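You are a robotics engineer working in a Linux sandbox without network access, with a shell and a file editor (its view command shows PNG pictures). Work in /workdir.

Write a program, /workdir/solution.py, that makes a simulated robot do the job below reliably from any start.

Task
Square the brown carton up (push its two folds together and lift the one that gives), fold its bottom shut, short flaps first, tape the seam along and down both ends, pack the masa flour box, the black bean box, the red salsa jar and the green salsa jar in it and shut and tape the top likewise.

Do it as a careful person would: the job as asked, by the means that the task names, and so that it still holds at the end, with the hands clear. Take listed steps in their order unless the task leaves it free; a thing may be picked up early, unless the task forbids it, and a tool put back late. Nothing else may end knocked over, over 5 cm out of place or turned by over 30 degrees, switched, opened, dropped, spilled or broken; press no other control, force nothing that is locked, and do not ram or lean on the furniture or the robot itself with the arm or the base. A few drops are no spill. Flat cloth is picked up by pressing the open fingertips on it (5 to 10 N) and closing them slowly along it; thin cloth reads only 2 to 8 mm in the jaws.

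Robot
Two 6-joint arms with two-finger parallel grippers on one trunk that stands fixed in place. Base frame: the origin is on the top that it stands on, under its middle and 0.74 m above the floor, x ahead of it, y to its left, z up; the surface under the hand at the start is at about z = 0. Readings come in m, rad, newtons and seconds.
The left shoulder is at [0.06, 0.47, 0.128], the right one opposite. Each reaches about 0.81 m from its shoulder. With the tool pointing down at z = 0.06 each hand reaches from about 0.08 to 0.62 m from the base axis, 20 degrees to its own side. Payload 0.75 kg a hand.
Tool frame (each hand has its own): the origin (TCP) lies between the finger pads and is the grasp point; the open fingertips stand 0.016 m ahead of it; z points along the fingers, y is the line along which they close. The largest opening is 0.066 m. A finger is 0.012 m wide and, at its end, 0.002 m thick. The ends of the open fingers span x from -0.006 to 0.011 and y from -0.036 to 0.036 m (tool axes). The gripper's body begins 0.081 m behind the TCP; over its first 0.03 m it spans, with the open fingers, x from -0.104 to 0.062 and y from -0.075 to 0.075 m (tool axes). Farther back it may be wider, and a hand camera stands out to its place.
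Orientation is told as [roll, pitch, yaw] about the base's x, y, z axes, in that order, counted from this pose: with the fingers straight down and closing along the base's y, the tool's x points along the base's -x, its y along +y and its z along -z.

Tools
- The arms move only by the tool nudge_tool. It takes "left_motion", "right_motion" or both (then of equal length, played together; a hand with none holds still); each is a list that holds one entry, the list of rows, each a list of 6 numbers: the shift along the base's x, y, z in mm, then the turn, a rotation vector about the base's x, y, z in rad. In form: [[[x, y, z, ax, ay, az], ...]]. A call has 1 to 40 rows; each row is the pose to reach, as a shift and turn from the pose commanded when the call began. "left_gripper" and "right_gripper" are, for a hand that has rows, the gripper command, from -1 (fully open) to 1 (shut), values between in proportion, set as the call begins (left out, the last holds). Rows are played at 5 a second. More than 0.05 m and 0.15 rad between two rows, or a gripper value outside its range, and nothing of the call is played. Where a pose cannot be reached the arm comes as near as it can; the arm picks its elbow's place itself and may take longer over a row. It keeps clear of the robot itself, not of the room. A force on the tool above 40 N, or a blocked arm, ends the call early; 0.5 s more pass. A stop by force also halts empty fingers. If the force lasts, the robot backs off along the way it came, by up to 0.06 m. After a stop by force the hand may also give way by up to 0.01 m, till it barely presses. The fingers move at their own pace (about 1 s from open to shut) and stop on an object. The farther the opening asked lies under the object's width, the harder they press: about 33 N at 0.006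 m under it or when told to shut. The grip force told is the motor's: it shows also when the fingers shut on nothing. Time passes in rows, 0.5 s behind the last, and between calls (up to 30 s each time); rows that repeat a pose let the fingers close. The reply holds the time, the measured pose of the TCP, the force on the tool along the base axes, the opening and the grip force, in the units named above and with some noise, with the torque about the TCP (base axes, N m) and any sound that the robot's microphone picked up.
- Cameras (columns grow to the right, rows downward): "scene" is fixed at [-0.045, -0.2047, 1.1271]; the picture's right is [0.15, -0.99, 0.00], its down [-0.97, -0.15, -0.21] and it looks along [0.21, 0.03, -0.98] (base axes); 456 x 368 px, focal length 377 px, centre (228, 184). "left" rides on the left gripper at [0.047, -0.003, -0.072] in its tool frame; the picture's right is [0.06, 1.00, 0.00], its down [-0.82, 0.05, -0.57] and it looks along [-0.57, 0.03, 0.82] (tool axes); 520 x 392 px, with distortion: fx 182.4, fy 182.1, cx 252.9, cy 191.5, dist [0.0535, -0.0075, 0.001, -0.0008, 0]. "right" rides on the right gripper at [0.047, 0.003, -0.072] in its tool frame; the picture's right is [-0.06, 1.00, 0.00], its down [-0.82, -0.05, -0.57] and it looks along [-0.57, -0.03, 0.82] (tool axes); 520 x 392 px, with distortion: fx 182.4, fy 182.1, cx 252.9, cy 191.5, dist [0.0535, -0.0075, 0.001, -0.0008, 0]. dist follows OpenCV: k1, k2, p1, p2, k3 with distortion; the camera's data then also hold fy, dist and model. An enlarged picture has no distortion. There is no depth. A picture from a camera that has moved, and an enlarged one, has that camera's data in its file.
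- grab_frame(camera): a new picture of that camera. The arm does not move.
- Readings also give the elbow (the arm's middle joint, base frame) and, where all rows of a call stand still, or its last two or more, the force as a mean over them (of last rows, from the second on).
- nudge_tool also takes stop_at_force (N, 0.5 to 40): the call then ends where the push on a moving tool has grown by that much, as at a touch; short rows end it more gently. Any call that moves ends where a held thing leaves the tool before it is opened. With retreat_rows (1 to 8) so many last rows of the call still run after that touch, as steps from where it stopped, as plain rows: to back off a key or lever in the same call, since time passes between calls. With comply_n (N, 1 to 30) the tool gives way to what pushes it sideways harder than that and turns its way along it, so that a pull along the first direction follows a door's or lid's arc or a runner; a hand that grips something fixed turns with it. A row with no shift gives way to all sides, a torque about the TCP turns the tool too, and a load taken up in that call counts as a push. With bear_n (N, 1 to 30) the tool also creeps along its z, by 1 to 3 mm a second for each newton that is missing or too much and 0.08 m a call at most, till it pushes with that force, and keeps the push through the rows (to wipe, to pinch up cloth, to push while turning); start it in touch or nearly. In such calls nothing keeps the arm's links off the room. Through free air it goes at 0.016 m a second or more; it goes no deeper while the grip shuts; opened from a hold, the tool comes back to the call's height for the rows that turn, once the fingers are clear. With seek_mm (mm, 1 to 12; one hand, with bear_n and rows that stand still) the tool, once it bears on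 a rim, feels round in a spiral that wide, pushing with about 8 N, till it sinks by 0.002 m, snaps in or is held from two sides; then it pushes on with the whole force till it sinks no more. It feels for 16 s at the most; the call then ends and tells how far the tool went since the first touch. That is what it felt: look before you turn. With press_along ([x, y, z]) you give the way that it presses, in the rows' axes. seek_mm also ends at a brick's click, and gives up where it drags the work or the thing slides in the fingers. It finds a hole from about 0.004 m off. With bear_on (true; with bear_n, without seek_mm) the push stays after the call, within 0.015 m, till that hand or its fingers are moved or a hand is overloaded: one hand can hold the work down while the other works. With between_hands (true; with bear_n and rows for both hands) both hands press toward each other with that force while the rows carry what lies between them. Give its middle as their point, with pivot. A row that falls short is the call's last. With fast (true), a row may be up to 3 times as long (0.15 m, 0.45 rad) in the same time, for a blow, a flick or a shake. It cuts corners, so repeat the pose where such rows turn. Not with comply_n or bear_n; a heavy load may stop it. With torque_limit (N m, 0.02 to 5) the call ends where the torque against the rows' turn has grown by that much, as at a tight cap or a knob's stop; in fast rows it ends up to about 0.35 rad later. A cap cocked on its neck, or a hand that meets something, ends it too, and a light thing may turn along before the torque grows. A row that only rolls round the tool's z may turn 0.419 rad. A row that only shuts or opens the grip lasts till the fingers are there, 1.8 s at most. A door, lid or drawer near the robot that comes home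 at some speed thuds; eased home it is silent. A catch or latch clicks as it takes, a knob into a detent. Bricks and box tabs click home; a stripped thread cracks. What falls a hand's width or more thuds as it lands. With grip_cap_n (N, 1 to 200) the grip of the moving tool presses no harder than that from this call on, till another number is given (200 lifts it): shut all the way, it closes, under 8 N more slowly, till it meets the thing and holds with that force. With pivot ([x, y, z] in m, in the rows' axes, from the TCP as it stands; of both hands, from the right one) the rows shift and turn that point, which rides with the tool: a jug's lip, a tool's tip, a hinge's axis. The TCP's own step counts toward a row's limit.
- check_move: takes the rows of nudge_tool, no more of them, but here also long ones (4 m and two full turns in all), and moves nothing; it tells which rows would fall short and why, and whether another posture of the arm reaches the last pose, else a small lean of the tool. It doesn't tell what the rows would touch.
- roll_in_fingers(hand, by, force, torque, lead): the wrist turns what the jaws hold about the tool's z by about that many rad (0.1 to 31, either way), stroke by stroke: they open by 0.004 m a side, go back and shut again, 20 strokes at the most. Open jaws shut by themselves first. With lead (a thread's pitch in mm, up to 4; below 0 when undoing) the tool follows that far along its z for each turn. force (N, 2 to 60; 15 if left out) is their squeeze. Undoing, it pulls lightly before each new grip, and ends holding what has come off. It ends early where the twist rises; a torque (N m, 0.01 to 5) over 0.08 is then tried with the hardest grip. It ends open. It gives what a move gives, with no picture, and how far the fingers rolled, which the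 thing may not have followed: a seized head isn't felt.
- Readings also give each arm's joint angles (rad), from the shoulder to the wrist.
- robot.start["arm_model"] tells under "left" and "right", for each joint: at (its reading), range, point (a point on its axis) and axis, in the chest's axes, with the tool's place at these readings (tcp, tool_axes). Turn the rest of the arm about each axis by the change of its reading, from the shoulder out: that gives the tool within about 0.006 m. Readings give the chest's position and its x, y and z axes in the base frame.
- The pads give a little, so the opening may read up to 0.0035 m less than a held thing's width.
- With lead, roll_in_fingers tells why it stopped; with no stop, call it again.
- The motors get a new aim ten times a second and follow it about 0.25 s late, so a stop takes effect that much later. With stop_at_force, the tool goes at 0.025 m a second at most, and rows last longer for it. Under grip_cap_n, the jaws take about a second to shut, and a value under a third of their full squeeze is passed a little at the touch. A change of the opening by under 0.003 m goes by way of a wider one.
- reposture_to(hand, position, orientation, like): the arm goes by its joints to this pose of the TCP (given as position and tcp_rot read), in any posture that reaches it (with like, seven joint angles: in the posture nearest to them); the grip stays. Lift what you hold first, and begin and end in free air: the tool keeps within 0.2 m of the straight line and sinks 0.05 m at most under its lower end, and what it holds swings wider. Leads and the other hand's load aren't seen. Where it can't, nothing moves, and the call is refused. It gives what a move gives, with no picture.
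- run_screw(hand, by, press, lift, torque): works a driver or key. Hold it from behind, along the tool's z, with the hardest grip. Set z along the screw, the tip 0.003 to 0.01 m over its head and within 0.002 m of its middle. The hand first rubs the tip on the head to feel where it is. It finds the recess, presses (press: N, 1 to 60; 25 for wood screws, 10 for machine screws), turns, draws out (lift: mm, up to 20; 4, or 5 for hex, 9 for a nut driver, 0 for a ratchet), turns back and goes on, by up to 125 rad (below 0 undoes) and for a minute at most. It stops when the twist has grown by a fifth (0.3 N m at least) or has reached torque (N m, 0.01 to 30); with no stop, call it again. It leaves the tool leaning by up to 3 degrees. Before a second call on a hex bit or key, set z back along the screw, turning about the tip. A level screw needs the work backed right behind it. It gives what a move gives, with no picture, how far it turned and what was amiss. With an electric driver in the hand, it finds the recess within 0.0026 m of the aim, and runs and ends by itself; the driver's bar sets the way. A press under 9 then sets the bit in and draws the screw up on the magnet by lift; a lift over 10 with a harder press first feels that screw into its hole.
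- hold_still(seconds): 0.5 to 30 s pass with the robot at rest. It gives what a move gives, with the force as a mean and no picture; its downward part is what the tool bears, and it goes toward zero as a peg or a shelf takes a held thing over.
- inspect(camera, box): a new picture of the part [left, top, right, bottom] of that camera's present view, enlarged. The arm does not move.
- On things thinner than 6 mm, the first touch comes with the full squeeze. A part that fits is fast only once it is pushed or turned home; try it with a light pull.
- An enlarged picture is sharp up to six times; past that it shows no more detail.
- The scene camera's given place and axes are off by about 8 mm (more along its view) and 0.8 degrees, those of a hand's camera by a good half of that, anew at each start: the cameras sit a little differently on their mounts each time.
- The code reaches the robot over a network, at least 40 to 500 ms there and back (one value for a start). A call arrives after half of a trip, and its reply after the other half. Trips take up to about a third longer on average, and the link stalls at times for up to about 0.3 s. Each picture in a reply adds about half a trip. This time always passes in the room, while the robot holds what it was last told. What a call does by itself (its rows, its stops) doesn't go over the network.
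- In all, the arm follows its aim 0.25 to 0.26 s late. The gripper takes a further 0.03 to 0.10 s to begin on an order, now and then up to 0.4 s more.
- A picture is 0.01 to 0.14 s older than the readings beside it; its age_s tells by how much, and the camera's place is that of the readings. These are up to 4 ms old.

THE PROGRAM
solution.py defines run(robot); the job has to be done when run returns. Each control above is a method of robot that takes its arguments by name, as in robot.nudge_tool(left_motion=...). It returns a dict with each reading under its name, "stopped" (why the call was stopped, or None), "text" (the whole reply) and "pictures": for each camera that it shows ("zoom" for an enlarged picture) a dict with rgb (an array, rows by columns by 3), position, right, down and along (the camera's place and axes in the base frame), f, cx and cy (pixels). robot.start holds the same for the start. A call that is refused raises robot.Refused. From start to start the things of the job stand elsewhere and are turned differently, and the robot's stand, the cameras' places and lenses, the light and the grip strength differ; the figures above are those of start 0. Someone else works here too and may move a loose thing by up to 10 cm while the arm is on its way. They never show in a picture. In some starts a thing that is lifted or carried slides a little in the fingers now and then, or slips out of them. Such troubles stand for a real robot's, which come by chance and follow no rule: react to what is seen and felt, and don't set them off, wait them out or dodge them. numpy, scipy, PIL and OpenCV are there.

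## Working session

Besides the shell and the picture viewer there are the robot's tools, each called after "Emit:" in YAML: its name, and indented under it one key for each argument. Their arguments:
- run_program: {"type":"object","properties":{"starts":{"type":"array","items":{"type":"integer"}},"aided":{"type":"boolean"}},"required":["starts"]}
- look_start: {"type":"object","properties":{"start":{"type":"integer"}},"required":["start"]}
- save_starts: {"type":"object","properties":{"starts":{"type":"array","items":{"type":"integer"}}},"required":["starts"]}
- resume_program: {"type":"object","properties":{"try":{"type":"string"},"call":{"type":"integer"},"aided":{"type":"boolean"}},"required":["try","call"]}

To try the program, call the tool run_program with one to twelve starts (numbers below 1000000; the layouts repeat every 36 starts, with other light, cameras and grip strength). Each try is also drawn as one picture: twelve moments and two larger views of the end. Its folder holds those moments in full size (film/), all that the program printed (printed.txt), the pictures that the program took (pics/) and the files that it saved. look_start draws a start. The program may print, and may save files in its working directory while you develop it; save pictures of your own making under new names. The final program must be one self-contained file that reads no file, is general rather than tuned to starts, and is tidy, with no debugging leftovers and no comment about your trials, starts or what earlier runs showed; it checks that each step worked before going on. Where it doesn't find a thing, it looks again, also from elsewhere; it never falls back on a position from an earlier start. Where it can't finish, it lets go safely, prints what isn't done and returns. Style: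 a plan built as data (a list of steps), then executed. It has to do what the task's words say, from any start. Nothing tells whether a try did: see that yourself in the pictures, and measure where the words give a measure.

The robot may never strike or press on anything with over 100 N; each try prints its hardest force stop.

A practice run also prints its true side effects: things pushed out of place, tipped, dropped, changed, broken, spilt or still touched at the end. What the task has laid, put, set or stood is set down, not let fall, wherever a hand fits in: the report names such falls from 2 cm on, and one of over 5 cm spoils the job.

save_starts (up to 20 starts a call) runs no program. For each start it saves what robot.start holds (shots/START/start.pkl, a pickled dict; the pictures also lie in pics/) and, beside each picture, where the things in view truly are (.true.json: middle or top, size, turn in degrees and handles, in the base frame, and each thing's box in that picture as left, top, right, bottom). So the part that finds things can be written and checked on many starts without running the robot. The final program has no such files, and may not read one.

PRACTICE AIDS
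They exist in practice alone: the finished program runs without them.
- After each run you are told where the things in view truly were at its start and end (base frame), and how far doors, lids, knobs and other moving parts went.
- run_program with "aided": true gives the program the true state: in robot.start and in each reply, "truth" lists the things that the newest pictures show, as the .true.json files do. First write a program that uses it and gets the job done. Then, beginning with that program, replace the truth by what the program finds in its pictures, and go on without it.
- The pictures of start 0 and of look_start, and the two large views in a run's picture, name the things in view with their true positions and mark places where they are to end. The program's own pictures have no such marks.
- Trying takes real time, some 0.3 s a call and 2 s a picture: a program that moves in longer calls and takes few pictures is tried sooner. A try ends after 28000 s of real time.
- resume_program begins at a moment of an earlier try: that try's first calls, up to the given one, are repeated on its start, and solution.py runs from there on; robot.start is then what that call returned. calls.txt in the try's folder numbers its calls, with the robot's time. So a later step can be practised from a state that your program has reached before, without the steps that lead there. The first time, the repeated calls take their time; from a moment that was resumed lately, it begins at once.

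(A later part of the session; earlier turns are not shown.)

```bash
cd /workdir && cat dev/rig.py
```

```text
# ---- Moving ----

OPEN = 0.066
# For each joint: how far it sags under the arm's weight, how far it sticks (bare, and for its sag), and its N m per rad.
GIVE = vec(0, 0.0312, 0.0276, 0.108, 0.084, 0)
FRICTION = vec(0.0048, 0.0026, 0.0079, 0.0021, 0.0017, 0.0044)
LOAD_FRICTION = vec(0, 0.52, 0.06, 0.18, 0.38, 0)
STIFFNESS = vec(70, 265, 227, 77, 99, 45)


def path_of(start, targets, speed=0.15, spin=0.6):
    """Poses at five a second on straight lines through the targets."""
    out = []
    for end in targets:
        d, a = apart(start, end)
        n = max(1, int(np.ceil(5 * max(d / speed, a / spin))))
        out += [blend(start, end, (i + 1) / n) for i in range(n)]
        start = end
    return out


class Arm:
    """What is known of one arm. Joint angles and poses are the true ones, after calibration."""

    def __init__(self, side, reading):
        self.side = side
        self.offset = np.zeros(6)
        self.lens = np.eye(4)
        self.lean = np.zeros(6)
        self.trim = np.zeros(6)
        self.holds = self.took = self.load = None
        self.burden = np.zeros(4)
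        self.take(reading)
        self.resync()

    def take(self, reading):
        self.raw = np.delete(reading[self.side + '_joint angles'], 2) * SIGN[self.side]
        turn = Rot.from_euler('xyz', reading[self.side + '_tcp_rot']).as_matrix() @ DOWN
        self.told = pose(reading[self.side + '_position'], turn)
        self.gap = reading[self.side + '_finger_gap']
        self.squeeze = reading[self.side + '_grasp_force']
        self.force = np.array(reading[self.side + '_wrist_force'])

    def sag(self, q):
        """How far the soft joints hang beyond their command; the burden is a place on the tool and a share of the hand's weight."""
        T, points, axes = chain(self.side, q)
        levers = (0.37 * vec(0, 1, 0, 0, 0, 0)[:, None] * (points[2] - points) + 0.21 * vec(0, 1, 1, 0, 0, 0)[:, None] * (points[3] - points)
                  + at(T, vec(-0.015, 0, -0.125)) - points + self.burden[3] * (at(T, self.burden[:3]) - points))
        return -np.cross(axes, levers)[:, 2] * GIVE

    def resync(self):
        """After a stop the command is the pose that the arm stands in."""
        self.cmd, self.goal, self.anchored = self.told, self.q, False
        self.lean, self.trim = np.zeros(6), np.zeros(6)

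    @property
    def q(self):
        return self.raw + self.offset

    @property
    def T(self):
        return fk(self.side, self.q) @ inv(fk(self.side, self.raw)) @ self.told

    @property
    def aimed(self):
        return fk(self.side, self.goal)

    def solve(self, poses, near=None):
        """Joint angles along a path of poses."""
        out, q = [], self.goal if near is None else near
        for T in poses:
            q = ik(self.side, T, q)
            if margin(None if q is None else q - self.offset) < 0.01:
                raise Trouble('the %s arm cannot reach %s' % (self.side, np.round(T[:3, 3], 3)))
            out.append(q)
        return out

    def pressing(self, T, force, point=(0, 0, 0.017)):
        """The pose to aim at so that the tool, held up at T, pushes with this force at one of its points."""
        q = ik(self.side, T, self.goal)
        if q is None:
            return T
        _, points, axes = chain(self.side, q)
        return fk(self.side, q + np.cross(axes, at(T, point) - points) @ force / STIFFNESS)

    def swing(self, corners):
        """Joint angles along straight lines in joint space."""
        out = []
        for start, end in zip([self.goal] + corners, corners):
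            P = [fk(self.side, q) for q in np.linspace(start, end, 11)]
            d, a = np.max([apart(A, B) for A, B in zip(P, P[1:])], 0) * 10
            n = int(max(d / 0.042, a / 0.135, np.abs(end - start).max() / 0.17)) + 1
            out += list(np.linspace(start, end, n + 1)[1:])
        return out

    def commands(self, joints):
        """Poses to command so that the joints, soft and sticky, pass through these angles."""
        out = []
        for q in joints:
            sag = self.sag(q)
            friction = FRICTION + LOAD_FRICTION * abs(sag)
            self.lean = np.clip(self.lean + 5 * (q - self.goal) / friction, -1, 1)
            self.goal = q
            out.append(fk(self.side, q - self.offset - sag + self.lean * friction + self.trim))
        return out


class Rig:
    """The robot's controls, in true poses."""

    def __init__(self, robot):
        self.robot = robot
        self.arms = {s: Arm(s, robot.start) for s in SIDES}
        self.left, self.right = self.arms['left'], self.arms['right']
        self.lenses = {name: Camera(robot.start['pictures'][name]) for name in ('scene', *SIDES)}
        self.scene = self.lenses['scene']
        self.tints = {name: table_tint(lens) for name, lens in self.lenses.items()}
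        self.mounts = {s: inv(self.arms[s].told) @ self.lenses[s].told for s in SIDES}
        self.heard = ''
        self.boxes = dict(FIXTURES)

    def call(self, name, **args):
        try:
            reply = getattr(self.robot, name)(**args)
        except self.robot.Refused as refusal:
            for arm in self.arms.values():
                arm.resync()
            raise Trouble('%s was refused (%s)' % (name, refusal))
        if 'left_position' in reply:
            for arm in self.arms.values():
                arm.take(reply)
        return reply

    def play(self, joints, gaps=None):
        """Runs the arms together through lists of joint angles."""
        n = max(len(j) for j in joints.values())
        cmds = {a: a.commands(list(j) + [j[-1]] * (n - len(j))) for a, j in joints.items()}
        rows, last = {a: [] for a in cmds}, {a: a.cmd for a in cmds}
        for i in range(n):
            steps = [apart(last[a], c[i]) for a, c in cmds.items()]
            k = int(max(max(d / 0.049, t / 0.147) for d, t in steps)) + 1
            for a, c in cmds.items():
                rows[a] += [blend(last[a], c[i], (j + 1) / k) for j in range(k)]
                last[a] = c[i]
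        self.heard = ''
        for i in range(0, len(rows[a]), 40):
            args = {}
            for a, poses in rows.items():
                args[a.side + '_motion'] = [[
                    np.r_[(T[:3, 3] - a.cmd[:3, 3]) * 1000, rotvec(T[:3, :3] @ a.cmd[:3, :3].T)].round(5).tolist()
                    for T in poses[i:i + 40]]]
                a.cmd = poses[i:i + 40][-1]
                if gaps and a in gaps:
                    args[a.side + '_gripper'] = float(1 - 2 * np.clip(gaps[a] / OPEN, 0, 1))
            reply = self.call('nudge_tool', **args)
            self.heard += reply['text']
            if reply['stopped'] or 'out of reach' in reply['text']:
                for a in rows:
                    a.resync()
                raise Trouble('a move ended early (%s)' % (reply['stopped'] or 'out of reach'))

    def move(self, arm, *targets, speed=0.15, spin=0.6):
        self.play({arm: arm.solve(path_of(arm.aimed, targets, speed, spin))})

    def move_both(self, *pairs, speed=0.15, spin=0.6):
        """The left and the right hand through pairs of targets, arriving at each pair together."""
        paths, last = {self.left: [], self.right: []}, (self.left.aimed, self.right.aimed)
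        for pair in pairs:
            n = max(len(path_of(A, [B], speed, spin)) for A, B in zip(last, pair))
            for path, A, B in zip(paths.values(), last, pair):
                path += [blend(A, B, (i + 1) / n) for i in range(n)]
            last = pair
        self.play({a: a.solve(p) for a, p in paths.items()})

    def other(self, arm):
        return self.left if arm is self.right else self.right

    def space(self, arm, without=()):
        other = self.other(arm)
        boxes = {name: box for name, box in self.boxes.items() if name not in without}
        return Space(arm.side, boxes, balls(other.side, other.goal, other.load), arm.load)

    def posture(self, arm, poses):
        """The joint angles nearest to the present ones from which the tool can pass through these poses."""
        path = [poses[0]] + path_of(poses[0], poses[1:])
        for q in sorted(postures(arm.side, poses[0]), key=lambda q: length([arm.goal, q])):
            try:
                joints = arm.solve(path, q)
            except Trouble:
                continue
            if len(joints) < 2 or np.abs(np.diff(joints, axis=0)).max() < 0.6:
                return q
        raise Trouble('the %s arm cannot reach %s' % (arm.side, np.round(poses[-1][:3, 3], 3)))

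    def travel(self, arm, goal, *onward, gap=None):
        """Goes round what is in the way, to joint angles or to a pose from which the onward poses are reached."""
        q = goal if goal.ndim == 1 else self.posture(arm, [goal, *onward])
        gaps = None if gap is None else {arm: gap}
        if gap is None and arm.anchored and np.abs(arm.goal - q).max() < 0.001:
            return
        for last in (False, False, True):
            try:
                if not arm.anchored or apart(arm.T, arm.aimed)[0] > 0.007:
                    self.anchor(arm, arm.q)
                corners, start, arm.trim = [], arm.goal, np.zeros(6)
                for end in self.space(arm).route(arm.goal, q):
                    if start[4] * end[4] < 0:
                        before, after = np.clip((start[4] - np.sign(start[4]) * vec(0.25, -0.25)) / (start[4] - end[4]), 0, 1)
                        self.play({arm: arm.swing(corners + [start + (end - start) * before])}, gaps)
                        self.anchor(arm, start + (end - start) * after)
                        corners = []
                    corners.append(end)
                    start = end
                self.play({arm: arm.swing(corners) + [q]}, gaps)
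                if np.abs(arm.q - q).max() > 0.2:
                    arm.resync()
                    raise Trouble('the %s arm ended in another posture' % arm.side)
                return
            except Trouble:
                if last or (arm.load is not None and arm.gap < 0.01):
                    raise

    def travel_both(self, pairs, gaps=(OPEN, OPEN)):
        """Each hand in turn to the first of these pairs of poses."""
        for i, arm in ((1, self.right), (0, self.left)):
            self.travel(arm, *[pair[i] for pair in pairs], gap=gaps[i])

    def anchor(self, arm, q):
        """Commands joint angles outright; this also takes the wrist through its stretched posture."""
        arm.trim = np.zeros(6)
        T = arm.commands([q])[0]
        self.call('reposture_to', hand=arm.side, position=T[:3, 3].tolist(),
                  orientation=Rot.from_matrix(T[:3, :3] @ DOWN).as_euler('xyz').tolist(),
                  like=np.insert((q - arm.offset) * SIGN[arm.side], 2, 0).tolist())
        arm.cmd, arm.anchored = T, True

    def settle(self, *arms, within=0.0015, tries=2):
        """Takes out what the joints have fallen short by, in free air."""
        for _ in range(tries):
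            off = [a for a in arms if apart(a.T, a.aimed)[0] > within]
            if not off:
                return
            for a in off:
                error = a.goal - a.q
                a.lean = np.where(abs(error) > 0.002, np.sign(error), a.lean)
                a.trim += np.clip(error, -0.01, 0.01) * 0.8
            self.play({a: [a.goal] for a in off})

    def grip(self, arm, gap):
        self.play({arm: [arm.goal] * 4}, {arm: gap})

    def place_of(self, name):
        if name == 'scene':
            return self.scene.T
        return self.arms[name].T @ self.mounts[name] @ self.arms[name].lens

    def look(self, name, around):
        """A picture from a camera, enlarged to the given points."""
        lens, place = self.lenses[name], self.place_of(name)
        size = vec(*lens.rgb.shape[1::-1])
        px = np.clip(lens.project(np.reshape(around, (-1, 3)), place), 0, size)
        half = size / 2 * np.clip((np.ptp(px, axis=0) / size).max(), 1 / 6, 1)
        middle = np.clip((px.min(0) + px.max(0)) / 2, half, size - half)
        box = np.r_[middle - half, middle + half].round().astype(int).tolist()
        view = View(self.call('inspect', camera=name, box=box)['pictures']['zoom'], self.tints[name])
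        view.T = self.place_of(name)
        if name == 'scene':
            for arm in self.arms.values():
                view.hide(*balls(arm.side, arm.q))
                view.hide(np.linspace(*chain(arm.side, arm.q)[1][2:4], 12), 0.03)
        return view
```

```bash
cd /workdir; diff <(cat dev/kin.py dev/cam.py dev/see.py dev/space.py dev/rig.py dev/calib.py dev/things.py dev/steps.py dev/steps2.py dev/plan.py) tmp/solution_093.py | grep -n "speed" 
```

```text
119:<     job.move(arm, shift(hold, 0.035 * Z), speed=0.06)
144:<     job.move(arm, shift(arm.aimed, 0.1 * Z), speed=0.06)
146:>     job.move(arm, shift(arm.aimed, 0.1 * Z), speed=0.1)
```

```bash
cd /workdir && cat dev/things.py
```

```text
# ---- The things ----

MASA, BEANS, RED_JAR, GREEN_JAR = 'masa flour box', 'black bean box', 'red salsa jar', 'green salsa jar'
JARS = (RED_JAR, GREEN_JAR)
GOODS = {MASA: ('yellow', vec(0.085, 0.045, 0.075)), BEANS: ('blue', vec(0.07, 0.04, 0.065)),
         RED_JAR: ('gold', vec(0.054, 0.054, 0.072)), GREEN_JAR: ('gold', vec(0.054, 0.054, 0.072))}
JAR = np.array([disc(0, 0, 0.027, 0, 0.062), disc(0, 0, 0.0258, 0.062, 0.072)])
LOOKALIKES = {'card': ('leaflet', 'gun'), 'red or orange': ('leaflet',), 'yellow': JARS, 'gold': (MASA, *JARS), 'blue': ()}

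# The carton's frame lies amid its walls, with x along the seam. For each upper flap: the way it folds, how far its
# crease lies from the middle and above it, and its half width.
FLAPS = {'near': (X, 0.105, 0.047, 0.075), 'far': (-X, 0.105, 0.047, 0.075),
         'right': (Y, 0.075, 0.051, 0.105), 'left': (-Y, 0.075, 0.051, 0.105)}
USUAL_FLAPS = [(0, 0, 0, 0), (50, 50, 0, 0), (85, 85, 45, 0), (87, 87, 45, 45), (90, 90, 90, 90), (-16, -16, -42, -42), (45, 45, -42, -42)]
CARD, FLAP, TOP = 0.0035, 0.075, 0.054
ON_FLAPS, ON_BOTTOM = 0.126, 0.0525
BLANK = block((-0.126, -0.181, 0), (0.126, 0.181, 0.01))[None]

# The gun's frame lies amid its roller, with x away from the handle, y toward the roll, and z up when it lies.
HANDLE, ROLL = block((-0.291, 0.026, -0.017), (-0.156, 0.048, 0.016)), vec(-0.103, 0.062, 0)
GUN = np.array([np.resize(HANDLE, (32, 3)), disc(*ROLL[:2], 0.053, -0.024, 0.024)])
GUN_RED = np.array([np.resize(block((-0.243, 0.0267, -0.022), (-0.159, 0.0473, 0.011)), (32, 3)), disc(-0.096, 0.062, 0.037, 0.018, 0.0185)])
GUN_MIDDLE = vec(-0.141, 0.055, 0)
GUN_GRIP = pose((-0.175, 0.037, -0.004), aim(-Z, -X))
GUN_BALLS = np.array([(0, 0, 0.018, 0.014), (0, 0, -0.018, 0.014), (-0.04, 0.02, 0, 0.035)]
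                     + [(x, 0.037, 0, 0.02) for x in (-0.215, -0.245, -0.275)]
                     + [(*(ROLL + 0.026 * heading(a)), 0.032) for a in np.arange(6) * np.pi / 3])


def shape_of(name):
    """The shape of one of the goods at (x, y, turn); of a jar, only the lid."""
    size = GOODS[name][1]
    piece = JAR[1] if name in JARS else block(size * (-0.5, -0.5, 0), size * (0.5, 0.5, 1))
    return lambda x: at(flat(x), piece[None])


def fallen_shape(x):
    """A jar that lies with its middle at (x, y) and its lid toward a bearing."""
    return at(flat(x, 0.027) @ pose(-0.036 * X, ry(np.pi / 2)), JAR)


def blank_shape(x):
    return at(flat(x), BLANK)


def gun_shape(x):
    """The lying gun, by the place of its roll."""
    return at(flat(x, 0.03), GUN - ROLL)


def gun_grip_at(x):
    """The tool's pose in the gun's frame after a slide along the handle, a slide across it, a swing and a twist."""
    return pose(GUN_GRIP[:3, 3] + (x[0], 0, x[1]), rz(x[3]) @ ry(x[2]) @ GUN_GRIP[:3, :3])


def tube_shape(x):
    """The carton as it lies on a long wall at (x, y, turn), with its short walls raised by an angle."""
    up = 2 * 0.075 * vec(0, -np.cos(x[3]), np.sin(x[3]))
    folds = np.array([0.105 * Y, 0.105 * Y + up, up - 0.105 * Y, -0.105 * Y]) + CARD * Z
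    pieces = [[p + end * half * X + out * np.cross(unit(b - a), X) for p in (a, b) for end in (-1, 1) for out in (0, CARD)]
              for a, b, half in zip(folds, np.roll(folds, -1, 0), (0.122, 0.126, 0.122, 0.126))]
    return at(flat(x), pieces)


def on_flap(name, angle, radius, out=0.0):
    """A point in the carton's frame, this far along a flap that is folded in by some degrees, and this far outside it."""
    d, half, height, _ = FLAPS[name]
    c, s = np.cos(rad(angle)), np.sin(rad(angle))
    return height * Z - half * d + radius * (c * Z + s * d) + out * (s * Z - c * d)


def carton_shape(x, level):
    """The standing carton at (x, y, turn) with its middle at this level; then its shear and its upper flaps' angles."""
    pieces = []
    for (name, (d, half, height, width)), angle in zip(FLAPS.items(), x[4:]):
        ends = [side * np.cross(Z, d) for side in (-1, 1)]
        pieces.append([end * (width + CARD) + z * Z - (half + out) * d for end in ends for z in (-level, height) for out in (0, CARD)])
        pieces.append([end * width + on_flap(name, angle, r, out) for end in ends for r in (0, FLAP) for out in (0, CARD)])
    if level == ON_BOTTOM:
        pieces.append(block((-0.105, -0.075, -level), (0.105, 0.075, -0.045)))
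    return at(flat(x, level), np.array(pieces) @ np.array([[1, 0, 0], [x[3], 1, 0], [0, 0, 1]]))


SPOT = vec(0.228, 0.015, rad(23))
REST = {'left': vec(-0.55, -0.55, 1.95, 0, 1.55, 0), 'right': vec(0.35, -0.75, 2.1, 0, 1.6, 0)}
# Lookouts for a search: the hand, the place that it looks at, and how far back from there its camera stands.
STATIONS = (('right', vec(0.15, -0.03, 0), 0.25), ('left', vec(0.15, 0, 0), 0.25), ('left', vec(0.3, 0.05, 0), 0.25),
            ('right', vec(0.3, -0.1, 0), 0.25), ('right', vec(0.36, -0.38, 0), 0.13), ('right', vec(0.33, -0.3, 0), 0.17),
            ('left', vec(0.46, 0.47, 0), 0.2), ('left', vec(0.4, 0.3, 0), 0.2), ('left', vec(0.36, 0.64, 0), 0.13))


class Job(Rig):
    """The robot together with what it knows of the things on the table."""

    def __init__(self, robot):
        super().__init__(robot)
        self.places, self.pieces, self.packed = {}, {}, []
        self.blank = self.tube = self.carton = self.flaps = self.fallen = None
        self.gun_home = self.gun_grip = self.gun_seen = self.felt = None
        self.pressed = self.gun_dropped = False

    def note(self, name, place, pieces, box, size):
        self.places[name], self.pieces[name], self.boxes[name] = place, pieces, (box, vec(*size))

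    def forget(self, *names):
        for name in names:
            self.pieces.pop(name, None)
            self.boxes.pop(name, None)

    def sight(self, views, colour, without=()):
        return Sight(views, colour, [self.pieces[n] for n in LOOKALIKES[colour] if n in self.pieces and n not in without])

    def rest(self):
        for arm in sorted(self.arms.values(), key=lambda arm: -arm.T[2, 3]):
            self.travel(arm, REST[arm.side])

    def watch(self, arm, target, back=0.25):
        """Takes a free hand to where its camera looks down on a place from the arm's own side."""
        for turn in (0, -0.3, 0.3, -0.6, 0.6):
            eye = vec(*target[:2], 0.35) + back * heading(bearing(SHOULDER[arm.side] - target) + turn)
            R = sighting(target - eye, 0, 0.4)
            q = ik(arm.side, pose(eye - R @ self.mounts[arm.side][:3, 3], R))
            if margin(q) > 0.1 and self.space(arm).gaps(q).min() > 0.02:
                return self.travel(arm, q, gap=OPEN)

    def search(self, what, near, find, arms=None):
        """Gathers views, from the stations nearest to a place first, until `find` is content with them."""
        sides = [arm.side for arm in arms or self.arms.values()]
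        for side in sides:
            self.travel(self.arms[side], REST[side])
        region = corners((0.22, -0.1, 0.03), vec(0.26, 0.45, 0.03))
        views = [self.look('scene', np.vstack([region, corners(near, 0.1)]))]
        for side, p, back in sorted((s for s in STATIONS if s[0] in sides), key=lambda station: np.linalg.norm(station[1] - near)):
            self.watch(self.arms[side], p, back)
            views.append(self.look(side, corners(p, vec(0.3, 0.3, 0))))
            self.travel(self.arms[side], REST[side])
            if find(views):
                return
        raise Trouble('%s could not be found' % what)

    # The goods

    def note_good(self, name, x):
        size = GOODS[name][1]
        box = (0, 0, size[2] / 2 - 0.022, 0.027) if name in JARS else (*size / 2, 0)
        self.note(name, flat(x), shape_of(name)(x), flat(x, size[2] / 2), box)

    def in_carton(self, x):
        return bool(self.packed) and (abs(at(inv(self.carton), (x[0], x[1], 0))[:2]) < (0.105, 0.075)).all()

    def find_goods(self, views):
        """Finds all goods that are not packed yet; False if one is missing."""
        for names in ((BEANS,), (MASA,), JARS):
            names = [name for name in names if name not in self.packed]
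            if not names:
                continue
            (colour, size), shape = GOODS[names[0]], shape_of(names[0])
            sight, found = self.sight(views, colour, JARS), []
            for x in sight.search(shape, size[2], size[0], [0] if names[0] in JARS else np.arange(6) * np.pi / 6):
                if sight.match(shape(x)) > 0.6 and not self.in_carton(x) and all(np.hypot(*(x - y)[:2]) > 0.04 for y in found):
                    found.append(x)
            if len(found) < len(names):
                return False
            reds = Sight(views, 'red')
            found = sorted(found[:len(names)], key=lambda x: -sum(
                (m.clip(0) * view.outline(disc(x[0], x[1], 0.027, 0, 0.06)[None])).sum() for view, m in zip(views, reds.maps)))
            for name, x in zip(names, found):
                self.note_good(name, x)
        return True

    def find_fallen(self, views, name):
        """Finds a jar that lies on its side."""
        sight = JarSight(views, 'red' if name == RED_JAR else 'green', self.pieces.values())
        for x in sight.search(fallen_shape, 0.04, 0.06, np.arange(12) * np.pi / 6):
            if sight.match(fallen_shape(x)) > 0.78:
                self.fallen, self.boxes[name] = x, (flat(x, 0.027), vec(0.014, 0, 0, 0.027))
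                return True
        return False

    def see_good(self, arm, name):
        """Measures one of the goods from the hand above it; False if it is not where it was."""
        (colour, size), shape, place = GOODS[name], shape_of(name), self.places[name]
        view = self.look(arm.side, corners(at(place, size[2] * Z), vec(0.07, 0.07, 0)))
        for views in ([view], [view, None]):
            sight = self.sight([v or self.look('scene', corners(place[:3, 3], 0.1)) for v in views], colour, [name])
            x = sight.fit(shape, ground(place), (0.008, 0.008, 0.15))
            if sight.match(shape(x)) > 0.8 and apart(flat(x), place)[0] < 0.03:
                self.note_good(name, x)
                return True
        return False

    def see_packed(self, name, foot):
        """Looks from the left hand whether one of the goods stands in the carton with its foot about here."""
        (colour, size), top = GOODS[name], foot + GOODS[name][1][2] * Z

        def shape(x):
            return shape_of(name)(x).clip((-9, -9, size[2] - 0.003)) + foot[2] * Z

        sight = self.sight([self.look('left', corners(top, vec(0.07, 0.07, 0)))], colour, [name])
        x = sight.fit(shape, (*foot[:2], ground(self.carton)[2]), (0.005, 0.005, 0.1), 0.05)
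        if sight.match(shape(x)) < 0.3 or np.hypot(*(x - foot)[:2]) > 0.025:
            return False
        self.packed.append(name)
        self.pieces[name] = shape(x)
        return True

    # The gun

    def note_gun(self, G):
        self.note('gun', G, at(G, GUN), G @ pose((-0.073, 0.052, 0)), (0.086, 0.064, 0.029, 0))
        self.boxes['handle'] = (G @ pose(HANDLE.mean(0)), vec(*np.ptp(HANDLE, axis=0) / 2, 0))

    def find_gun(self, views):
        """Finds the roll, and then the way that the red handle points from it."""
        sight, reds = self.sight(views, 'red or orange'), Sight(views, 'red')
        for x in sight.search(lambda x: gun_shape(x)[1:], 0.054, 0.09, [0]):
            x[2] = max(np.arange(-36, 36) * np.pi / 36, key=lambda turn: reds.score(gun_shape((*x[:2], turn))[:1]))
            x = sight.fit(gun_shape, x, (0.005, 0.005, 0.05))
            if sight.match(gun_shape(x)) > 0.6 and sight.match(gun_shape(x)[:1]) > 0.4:
                self.note_gun(flat(x, 0.03) @ pose(-ROLL))
                return True
        return False

    def see_gun(self):
        """Measures the lying gun from the right hand above it; False if it is not about where it was."""
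        around = self.pieces['gun'].reshape(-1, 3)
        sight = self.sight([self.look('right', around + 0.04 * np.sign(around - around.mean(0)))], 'red or orange')
        x = sight.fit(gun_shape, ground(self.places['gun'] @ pose(ROLL)), (0.01, 0.01, 0.08))
        if min(sight.match(gun_shape(x)), sight.match(gun_shape(x)[:1])) < 0.65:
            return False
        self.note_gun(flat(x, 0.03) @ pose(-ROLL))
        return True

    def see_gun_grip(self):
        """Measures how the gun has slid and swung between the right fingers."""
        arm = self.right
        view = self.look('right', at(arm.T, corners((0, 0, 0.02), 0.2)))
        sight = Sight([view], 'red')
        sight.maps[0] += sight.maps[0].clip(0) - view.evidence('red or orange').clip(0)

        def shape(x):
            return at(arm.T @ inv(gun_grip_at(x)), GUN_RED + vec(x[4], 0)[:, None, None] * Y)

        fits = (sight.fit(shape, self.gun_seen + (0, 0, swing, 0, 0), (0.004, 0.003, 0.05, 0.02, 0.001)) for swing in (0, -0.15, 0.15))
        x = next((x for x in fits if sight.match(shape(x)) > 0.8), None)
        if x is None:
            raise Trouble('the tape gun does not sit well in the hand')
        # A slide along the handle shows faintly, so only a long one is believed.
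        if abs(x[0] + 0.003 - self.gun_seen[0]) < 0.009:
            x[0] = self.gun_seen[0]
        self.gun_seen, self.gun_grip = x, gun_grip_at(x)
        arm.load = np.c_[at(inv(self.gun_grip), GUN_BALLS[:, :3]), GUN_BALLS[:, 3]]

    # The carton

    def carton_views(self, pieces, watchers, border=0.045):
        """Views of the carton from the scene camera and both hands, of which these go to watch it first."""
        points = pieces.reshape(-1, 3)
        middle = (points.min(0) + points.max(0)) / 2
        for arm in sorted(watchers, key=lambda arm: -arm.T[2, 3]):
            self.watch(arm, middle)
        around = points + border * np.sign(points - middle)
        return [self.look(name, around) for name in ('scene', *(arm.side for arm in watchers))]

    def still_there(self, arm, name):
        """Looks whether the carton is where it was last seen."""
        pieces = self.pieces[name]
        around = corners(pieces.mean((0, 1)), 0.25)
        return self.sight([self.look(camera, around) for camera in ('scene', arm.side)], 'card').match(pieces) > 0.7

    def find_blank(self, views):
        sight = self.sight(views, 'card')
        for x in sight.search(blank_shape, 0.01, 0.2, np.arange(-4, 4) * np.pi / 8)[:1]:
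            if sight.match(blank_shape(x)) > 0.75:
                self.blank = vec(x[0], x[1], wrap(2 * x[2]) / 2)
                self.note('carton', flat(self.blank), blank_shape(x), flat(x), (0.126, 0.181, 0.011, 0))
                return True
        return False

    def note_tube(self, x):
        self.tube = vec(*x)
        lean = 0.075 * np.cos(x[3])
        self.note('carton', flat(x), tube_shape(x), flat(x) @ pose((0, -lean, 0)), (0.126, 0.108 + abs(lean), 0.007 + 0.15 * np.sin(x[3]), 0))

    def find_tube(self, views):
        """Measures the lying carton, however far it is open, within a hand's breadth of where it was."""
        sight = self.sight(views, 'card')

        def score(x):
            return sight.score(tube_shape(x))

        starts = [vec(*self.tube[:3] + (dx, dy, 0), angle) for dx in (-0.06, 0, 0.06)
                  for dy in np.linspace(-0.09, 0.09, 7) for angle in np.linspace(0.03, 1.63, 9)]
        x = max((sight.fit(tube_shape, x, (0.015, 0.015, 0.1, 0.15)) for x in sorted(starts, key=score)[-3:]), key=score)
        if sight.match(tube_shape(x)) < 0.85:
            return False
        self.note_tube(x)
        return True

    def note_carton(self, place, flaps):
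        """The standing carton's frame, and its upper flaps' angles in the order of FLAPS."""
        self.carton, self.flaps = place, dict(zip(FLAPS, flaps))
        pieces = carton_shape((*ground(place), 0, *flaps), place[2, 3])
        own = at(inv(place), pieces.reshape(-1, 3))
        self.note('carton', place, pieces, place @ pose((own.max(0) + own.min(0)) / 2), (*np.ptp(own, axis=0) / 2, 0))

    def see_carton(self, watchers=None):
        """Measures the standing carton and its upper flaps, beginning with what is expected of them."""
        level, start = self.carton[2, 3], vec(*ground(self.carton), 0, *self.flaps.values())

        def shape(x):
            return carton_shape(np.minimum(x, 93), level)

        def as_expected(y):
            return shape((*y, *start[3:]))

        for wide in (False, True):
            views = self.carton_views(self.pieces['carton'], self.arms.values() if watchers is None else watchers, 0.16 if wide else 0.045)
            sight = self.sight(views, 'card')
            places = sight.search(as_expected, level + TOP, 0.15, start[2] + np.arange(-3, 3) * np.pi / 6) if wide else []
            place = max(places + [sight.fit(as_expected, start[:3], (0.015, 0.015, 0.09))], key=lambda y: sight.score(as_expected(y)))
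            usual = max(USUAL_FLAPS, key=lambda flaps: sight.score(shape((*place, 0, *flaps))))
            fits = [sight.fit(shape, (*place, 0, *flaps), (0.005, 0.005, 0.03, 0.04, 15, 15, 15, 15), vec(0, 0, 0, 1, 1, 1, 1, 1) * 0.3)
                    for flaps in [start[4:]] + [usual] * bool(abs(usual - start[4:]).max() > 15)]
            x = max(fits, key=lambda x: sight.score(shape(x)))
            if sight.match(shape(x)) > 0.8:
                return self.note_carton(flat(x, level), np.minimum(x[4:], 93))
        raise Trouble('the carton does not stand as it should')
```

```bash
cd /workdir && for d in runs/08[5-9]_* runs/09[0-8]_*; do n=$(grep -c "Could not" $d/printed.txt 2>/dev/null); if [ "$n" != "0" ] && [ -n "$n" ]; then echo "== $d"; grep "Could not\|While\|Not done" $d/printed.txt | cut -c1-170 | head -6; fi; done
```

```text
== runs/085_start11
Could not pack the black bean box: a move ended early (stopped in row 5 (left hand): the held thing left the tool; the commanded pose is now the measured one).
== runs/085_start14
Could not find the things: one of the things could not be found.
Could not find the things: one of the things could not be found.
Could not shut the top: the right flap is not shut.
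== runs/085_start15
Could not shut the bottom: the right flap is not shut.
Could not tape the bottom seam and one end: the tape does not stick.
== runs/085_start16
Could not find the things: one of the things could not be found.
Could not find the things: one of the things could not be found.
Could not find the things: one of the things could not be found.
Could not find the things: one of the things could not be found.
Not done: find the things 150
== runs/085_start40
Could not calibrate the arms and cameras: the leaflet was not seen well enough to calibrate on.
Could not calibrate the arms and cameras: the leaflet was not seen well enough to calibrate on.
Could not calibrate the arms and cameras: the leaflet was not seen well enough to calibrate on.
Could not calibrate the arms and cameras: the leaflet was not seen well enough to calibrate on.
Not done: calibrate the arms and cameras 180
== runs/085_start42
Could not square the carton up: a move ended early (stopped in row 7 (left hand): the force on the tool passed its limit at 50 N (the readings are from after the stop); t
Could not square the carton up: a move ended early (stopped in row 18 (right hand): the force on the tool passed its limit at 41 N (the readings are from after the stop);
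Could not square the carton up: a move ended early (stopped in row 3 (left hand): the force on the tool passed its limit at 46 N (the readings are from after the stop); t
While backing off: a move ended early (stopped in row 1 (left hand): the force on the tool passed its limit at 48 N (the readings are from after the stop); the commanded 
Could not crease the short bottom flaps: the carton does not stand as it should.
Could not crease the short bottom flaps: the carton does not stand as it should.
== runs/085_start53
Could not clear the table: the red salsa jar is not between the fingers.
Could not stand the carton on its top: the carton is not open.
Could not stand the carton on its top: the carton is not open.
Could not stand the carton on its top: the carton is not open.
Could not stand the carton on its top: the carton is not open.
Not done: stand the carton on its top 242
== runs/087_start12
Could not square the carton up and stand it on its top: a move ended early (stopped in row 23 (right hand): the force on the tool passed its limit at 40 N (the readings a
Could not square the carton up and stand it on its top: a move ended early (stopped in row 21 (right hand): the force on the tool passed its limit at 40 N (the readings a
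Could not square the carton up and stand it on its top: a move ended early (stopped in row 22 (right hand): the force on the tool passed its limit at 41 N (the readings a
Could not square the carton up and stand it on its top: a move ended early (stopped in row 23 (right hand): the force on the tool passed its limit at 40 N (the readings a
Not done: square the carton up and stand it on its top 309
== runs/087_start15
Could not square the carton up and stand it on its top: a move ended early (out of reach).
Could not square the carton up and stand it on its top: a move ended early (out of reach).
Could not square the carton up and stand it on its top: a move ended early (out of reach).
Could not square the carton up and stand it on its top: a move ended early (out of reach).
Not done: square the carton up and stand it on its top 254
== runs/087_start16
Could not square the carton up and stand it on its top: a move ended early (stopped in row 21 (right hand): the force on the tool passed its limit at 41 N (the readings a
While backing off: a move ended early (stopped in row 1 (left hand): the force on the tool passed its limit at 48 N (the readings are from after the stop); the commanded 
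Could not square the carton up and stand it on its top: a move ended early (stopped in row 22 (right hand): the force on the tool passed its limit at 40 N (the readings a
Could not square the carton up and stand it on its top: a move ended early (stopped in row 23 (right hand): the force on the tool passed its limit at 40 N (the readings a
While backing off: a move ended early (stopped in row 1 (left hand): the force on the tool passed its limit at 46 N (the readings are from after the stop); the commanded 
Could not square the carton up and stand it on its top: the right arm cannot reach [0.236 0.183 0.152].
== runs/087_start17
Could not square the carton up and stand it on its top: a move ended early (stopped in row 24 (left hand): the force on the tool passed its limit at 47 N (the readings ar
Could not square the carton up and stand it on its top: a move ended early (stopped in row 21 (right hand): the force on the tool passed its limit at 40 N (the readings a
Could not square the carton up and stand it on its top: a move ended early (out of reach).
Could not square the carton up and stand it on its top: a move ended early (out of reach).
Not done: square the carton up and stand it on its top 292
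== runs/087_start40
Could not square the carton up and stand it on its top: a move ended early (stopped in row 21 (right hand): the force on the tool passed its limit at 41 N (the readings a
Could not square the carton up and stand it on its top: a move ended early (stopped in row 22 (right hand): the force on the tool passed its limit at 40 N (the readings a
Could not square the carton up and stand it on its top: a move ended early (stopped in row 23 (right hand): the force on the tool passed its limit at 40 N (the readings a
Could not square the carton up and stand it on its top: a move ended early (out of reach).
Not done: square the carton up and stand it on its top 358
== runs/087_start42
Could not square the carton up and stand it on its top: the right arm cannot reach [0.234 0.184 0.154].
While backing off: a move ended early (stopped in row 1 (left hand): the force on the tool passed its limit at 48 N (the readings are from after the stop); the commanded 
Could not square the carton up and stand it on its top: a move ended early (stopped in row 23 (left hand): the force on the tool passed its limit at 49 N (the readings ar
Could not square the carton up and stand it on its top: a move ended early (stopped in row 23 (right hand): the arm was blocked (hand on something outside); the commanded
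While backing off: a move ended early (stopped in row 1 (left hand): the force on the tool passed its limit at 52 N (the readings are from after the stop); the commanded 
Could not square the carton up and stand it on its top: a move ended early (out of reach).
== runs/087_start53
Could not square the carton up and stand it on its top: a move ended early (stopped in row 22 (right hand): the force on the tool passed its limit at 40 N (the readings a
Could not square the carton up and stand it on its top: the right arm cannot reach [0.245 0.175 0.152].
While backing off: a move ended early (stopped in row 1 (left hand): the force on the tool passed its limit at 51 N (the readings are from after the stop); the commanded 
Could not square the carton up and stand it on its top: the right arm cannot reach [0.246 0.18  0.151].
While backing off: a move ended early (stopped in row 1 (left hand): the force on the tool passed its limit at 48 N (the readings are from after the stop); the commanded 
Could not square the carton up and stand it on its top: the right arm cannot reach [0.246 0.177 0.151].
== runs/087_start6
Could not square the carton up and stand it on its top: a move ended early (stopped in row 21 (right hand): the force on the tool passed its limit at 41 N (the readings a
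While backing off: a move ended early (stopped in row 1 (left hand): the force on the tool passed its limit at 50 N (the readings are from after the stop); the commanded 
Could not square the carton up and stand it on its top: a move ended early (stopped in row 21 (right hand): the force on the tool passed its limit at 40 N (the readings a
Could not square the carton up and stand it on its top: a move ended early (stopped in row 23 (right hand): the force on the tool passed its limit at 40 N (the readings a
Could not square the carton up and stand it on its top: a move ended early (out of reach).
Not done: square the carton up and stand it on its top 372
== runs/089_start15
Could not shut the bottom: the right flap is not shut.
== runs/089_start16
Could not pack the red salsa jar: a move ended early (stopped in row 5 (left hand): the held thing left the tool; the commanded pose is now the measured one).
Could not pack the green salsa jar: a move ended early (stopped in row 1 (left hand): the held thing left the tool; the commanded pose is now the measured one).
== runs/089_start17
Could not tape the bottom seam and one end: a move ended early (stopped in row 8 (right hand): the held thing left the tool; the commanded pose is now the measured one).
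== runs/089_start40
Could not shut the bottom: the right flap is not shut.
Could not shut the top: a move ended early (stopped in row 28 (right hand): the force on the tool passed its limit at 41 N (the readings are from after the stop); the com
== runs/089_start53
Could not shut the bottom: the right flap is not shut.
== runs/093_start21
Could not clear the table: the black bean box is out of reach.
== runs/093_start23
Could not square the carton up and stand it on its top: a move ended early (stopped in row 12 (left hand): the force on the tool passed its limit at 51 N (the readings ar
Could not square the carton up and stand it on its top: a move ended early (stopped in row 3 (left hand): the force on the tool passed its limit at 46 N (the readings are
Could not square the carton up and stand it on its top: a move ended early (stopped in row 3 (left hand): the force on the tool passed its limit at 50 N (the readings are
Could not pack the green salsa jar: a move ended early (stopped in row 1 (left hand): the held thing left the tool; the commanded pose is now the measured one).
Could not pack the green salsa jar: one of the goods could not be found.
Could not pack the green salsa jar: one of the goods could not be found.
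== runs/093_start26
Could not tape the bottom seam and one end: a move ended early (stopped in row 8 (right hand): the held thing left the tool; the commanded pose is now the measured one).
Could not shut the top: a finger came down on a short flap.
== runs/093_start27
Could not tape the bottom seam and one end: the right arm cannot reach [ 0.342 -0.084  0.325].
Could not tape the bottom seam and one end: the right arm cannot reach [ 0.342 -0.084  0.325].
Could not tape the bottom seam and one end: the right arm cannot reach [ 0.342 -0.084  0.325].
Could not tape the bottom seam and one end: the right arm cannot reach [ 0.342 -0.083  0.325].
Could not tape the bottom seam and one end: the right arm cannot reach [ 0.342 -0.084  0.325].
Not done: tape the bottom seam and one end; put the tape gun back; tape the other end of the bottom; put the tape gun back; turn the carton over; open the top; pack the m
== runs/097_start110
Could not pack the masa flour box: the masa flour box is not between the fingers.
== runs/097_start113
Could not square the carton up and stand it on its top: a move ended early (stopped in row 12 (left hand): the force on the tool passed its limit at 48 N (the readings ar
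== runs/097_start118
Could not pack the green salsa jar: a move ended early (stopped in row 9 (left hand): the held thing left the tool; the commanded pose is now the measured one).
== runs/097_start119
Could not clear the table: a move ended early (stopped in row 10 (right hand): the held thing left the tool; the commanded pose is now the measured one).
== runs/097_start27
Could not pack the masa flour box: a move ended early (stopped in row 9 (left hand): the held thing left the tool; the commanded pose is now the measured one).
Could not shut the top: a finger came down on a short flap.
```

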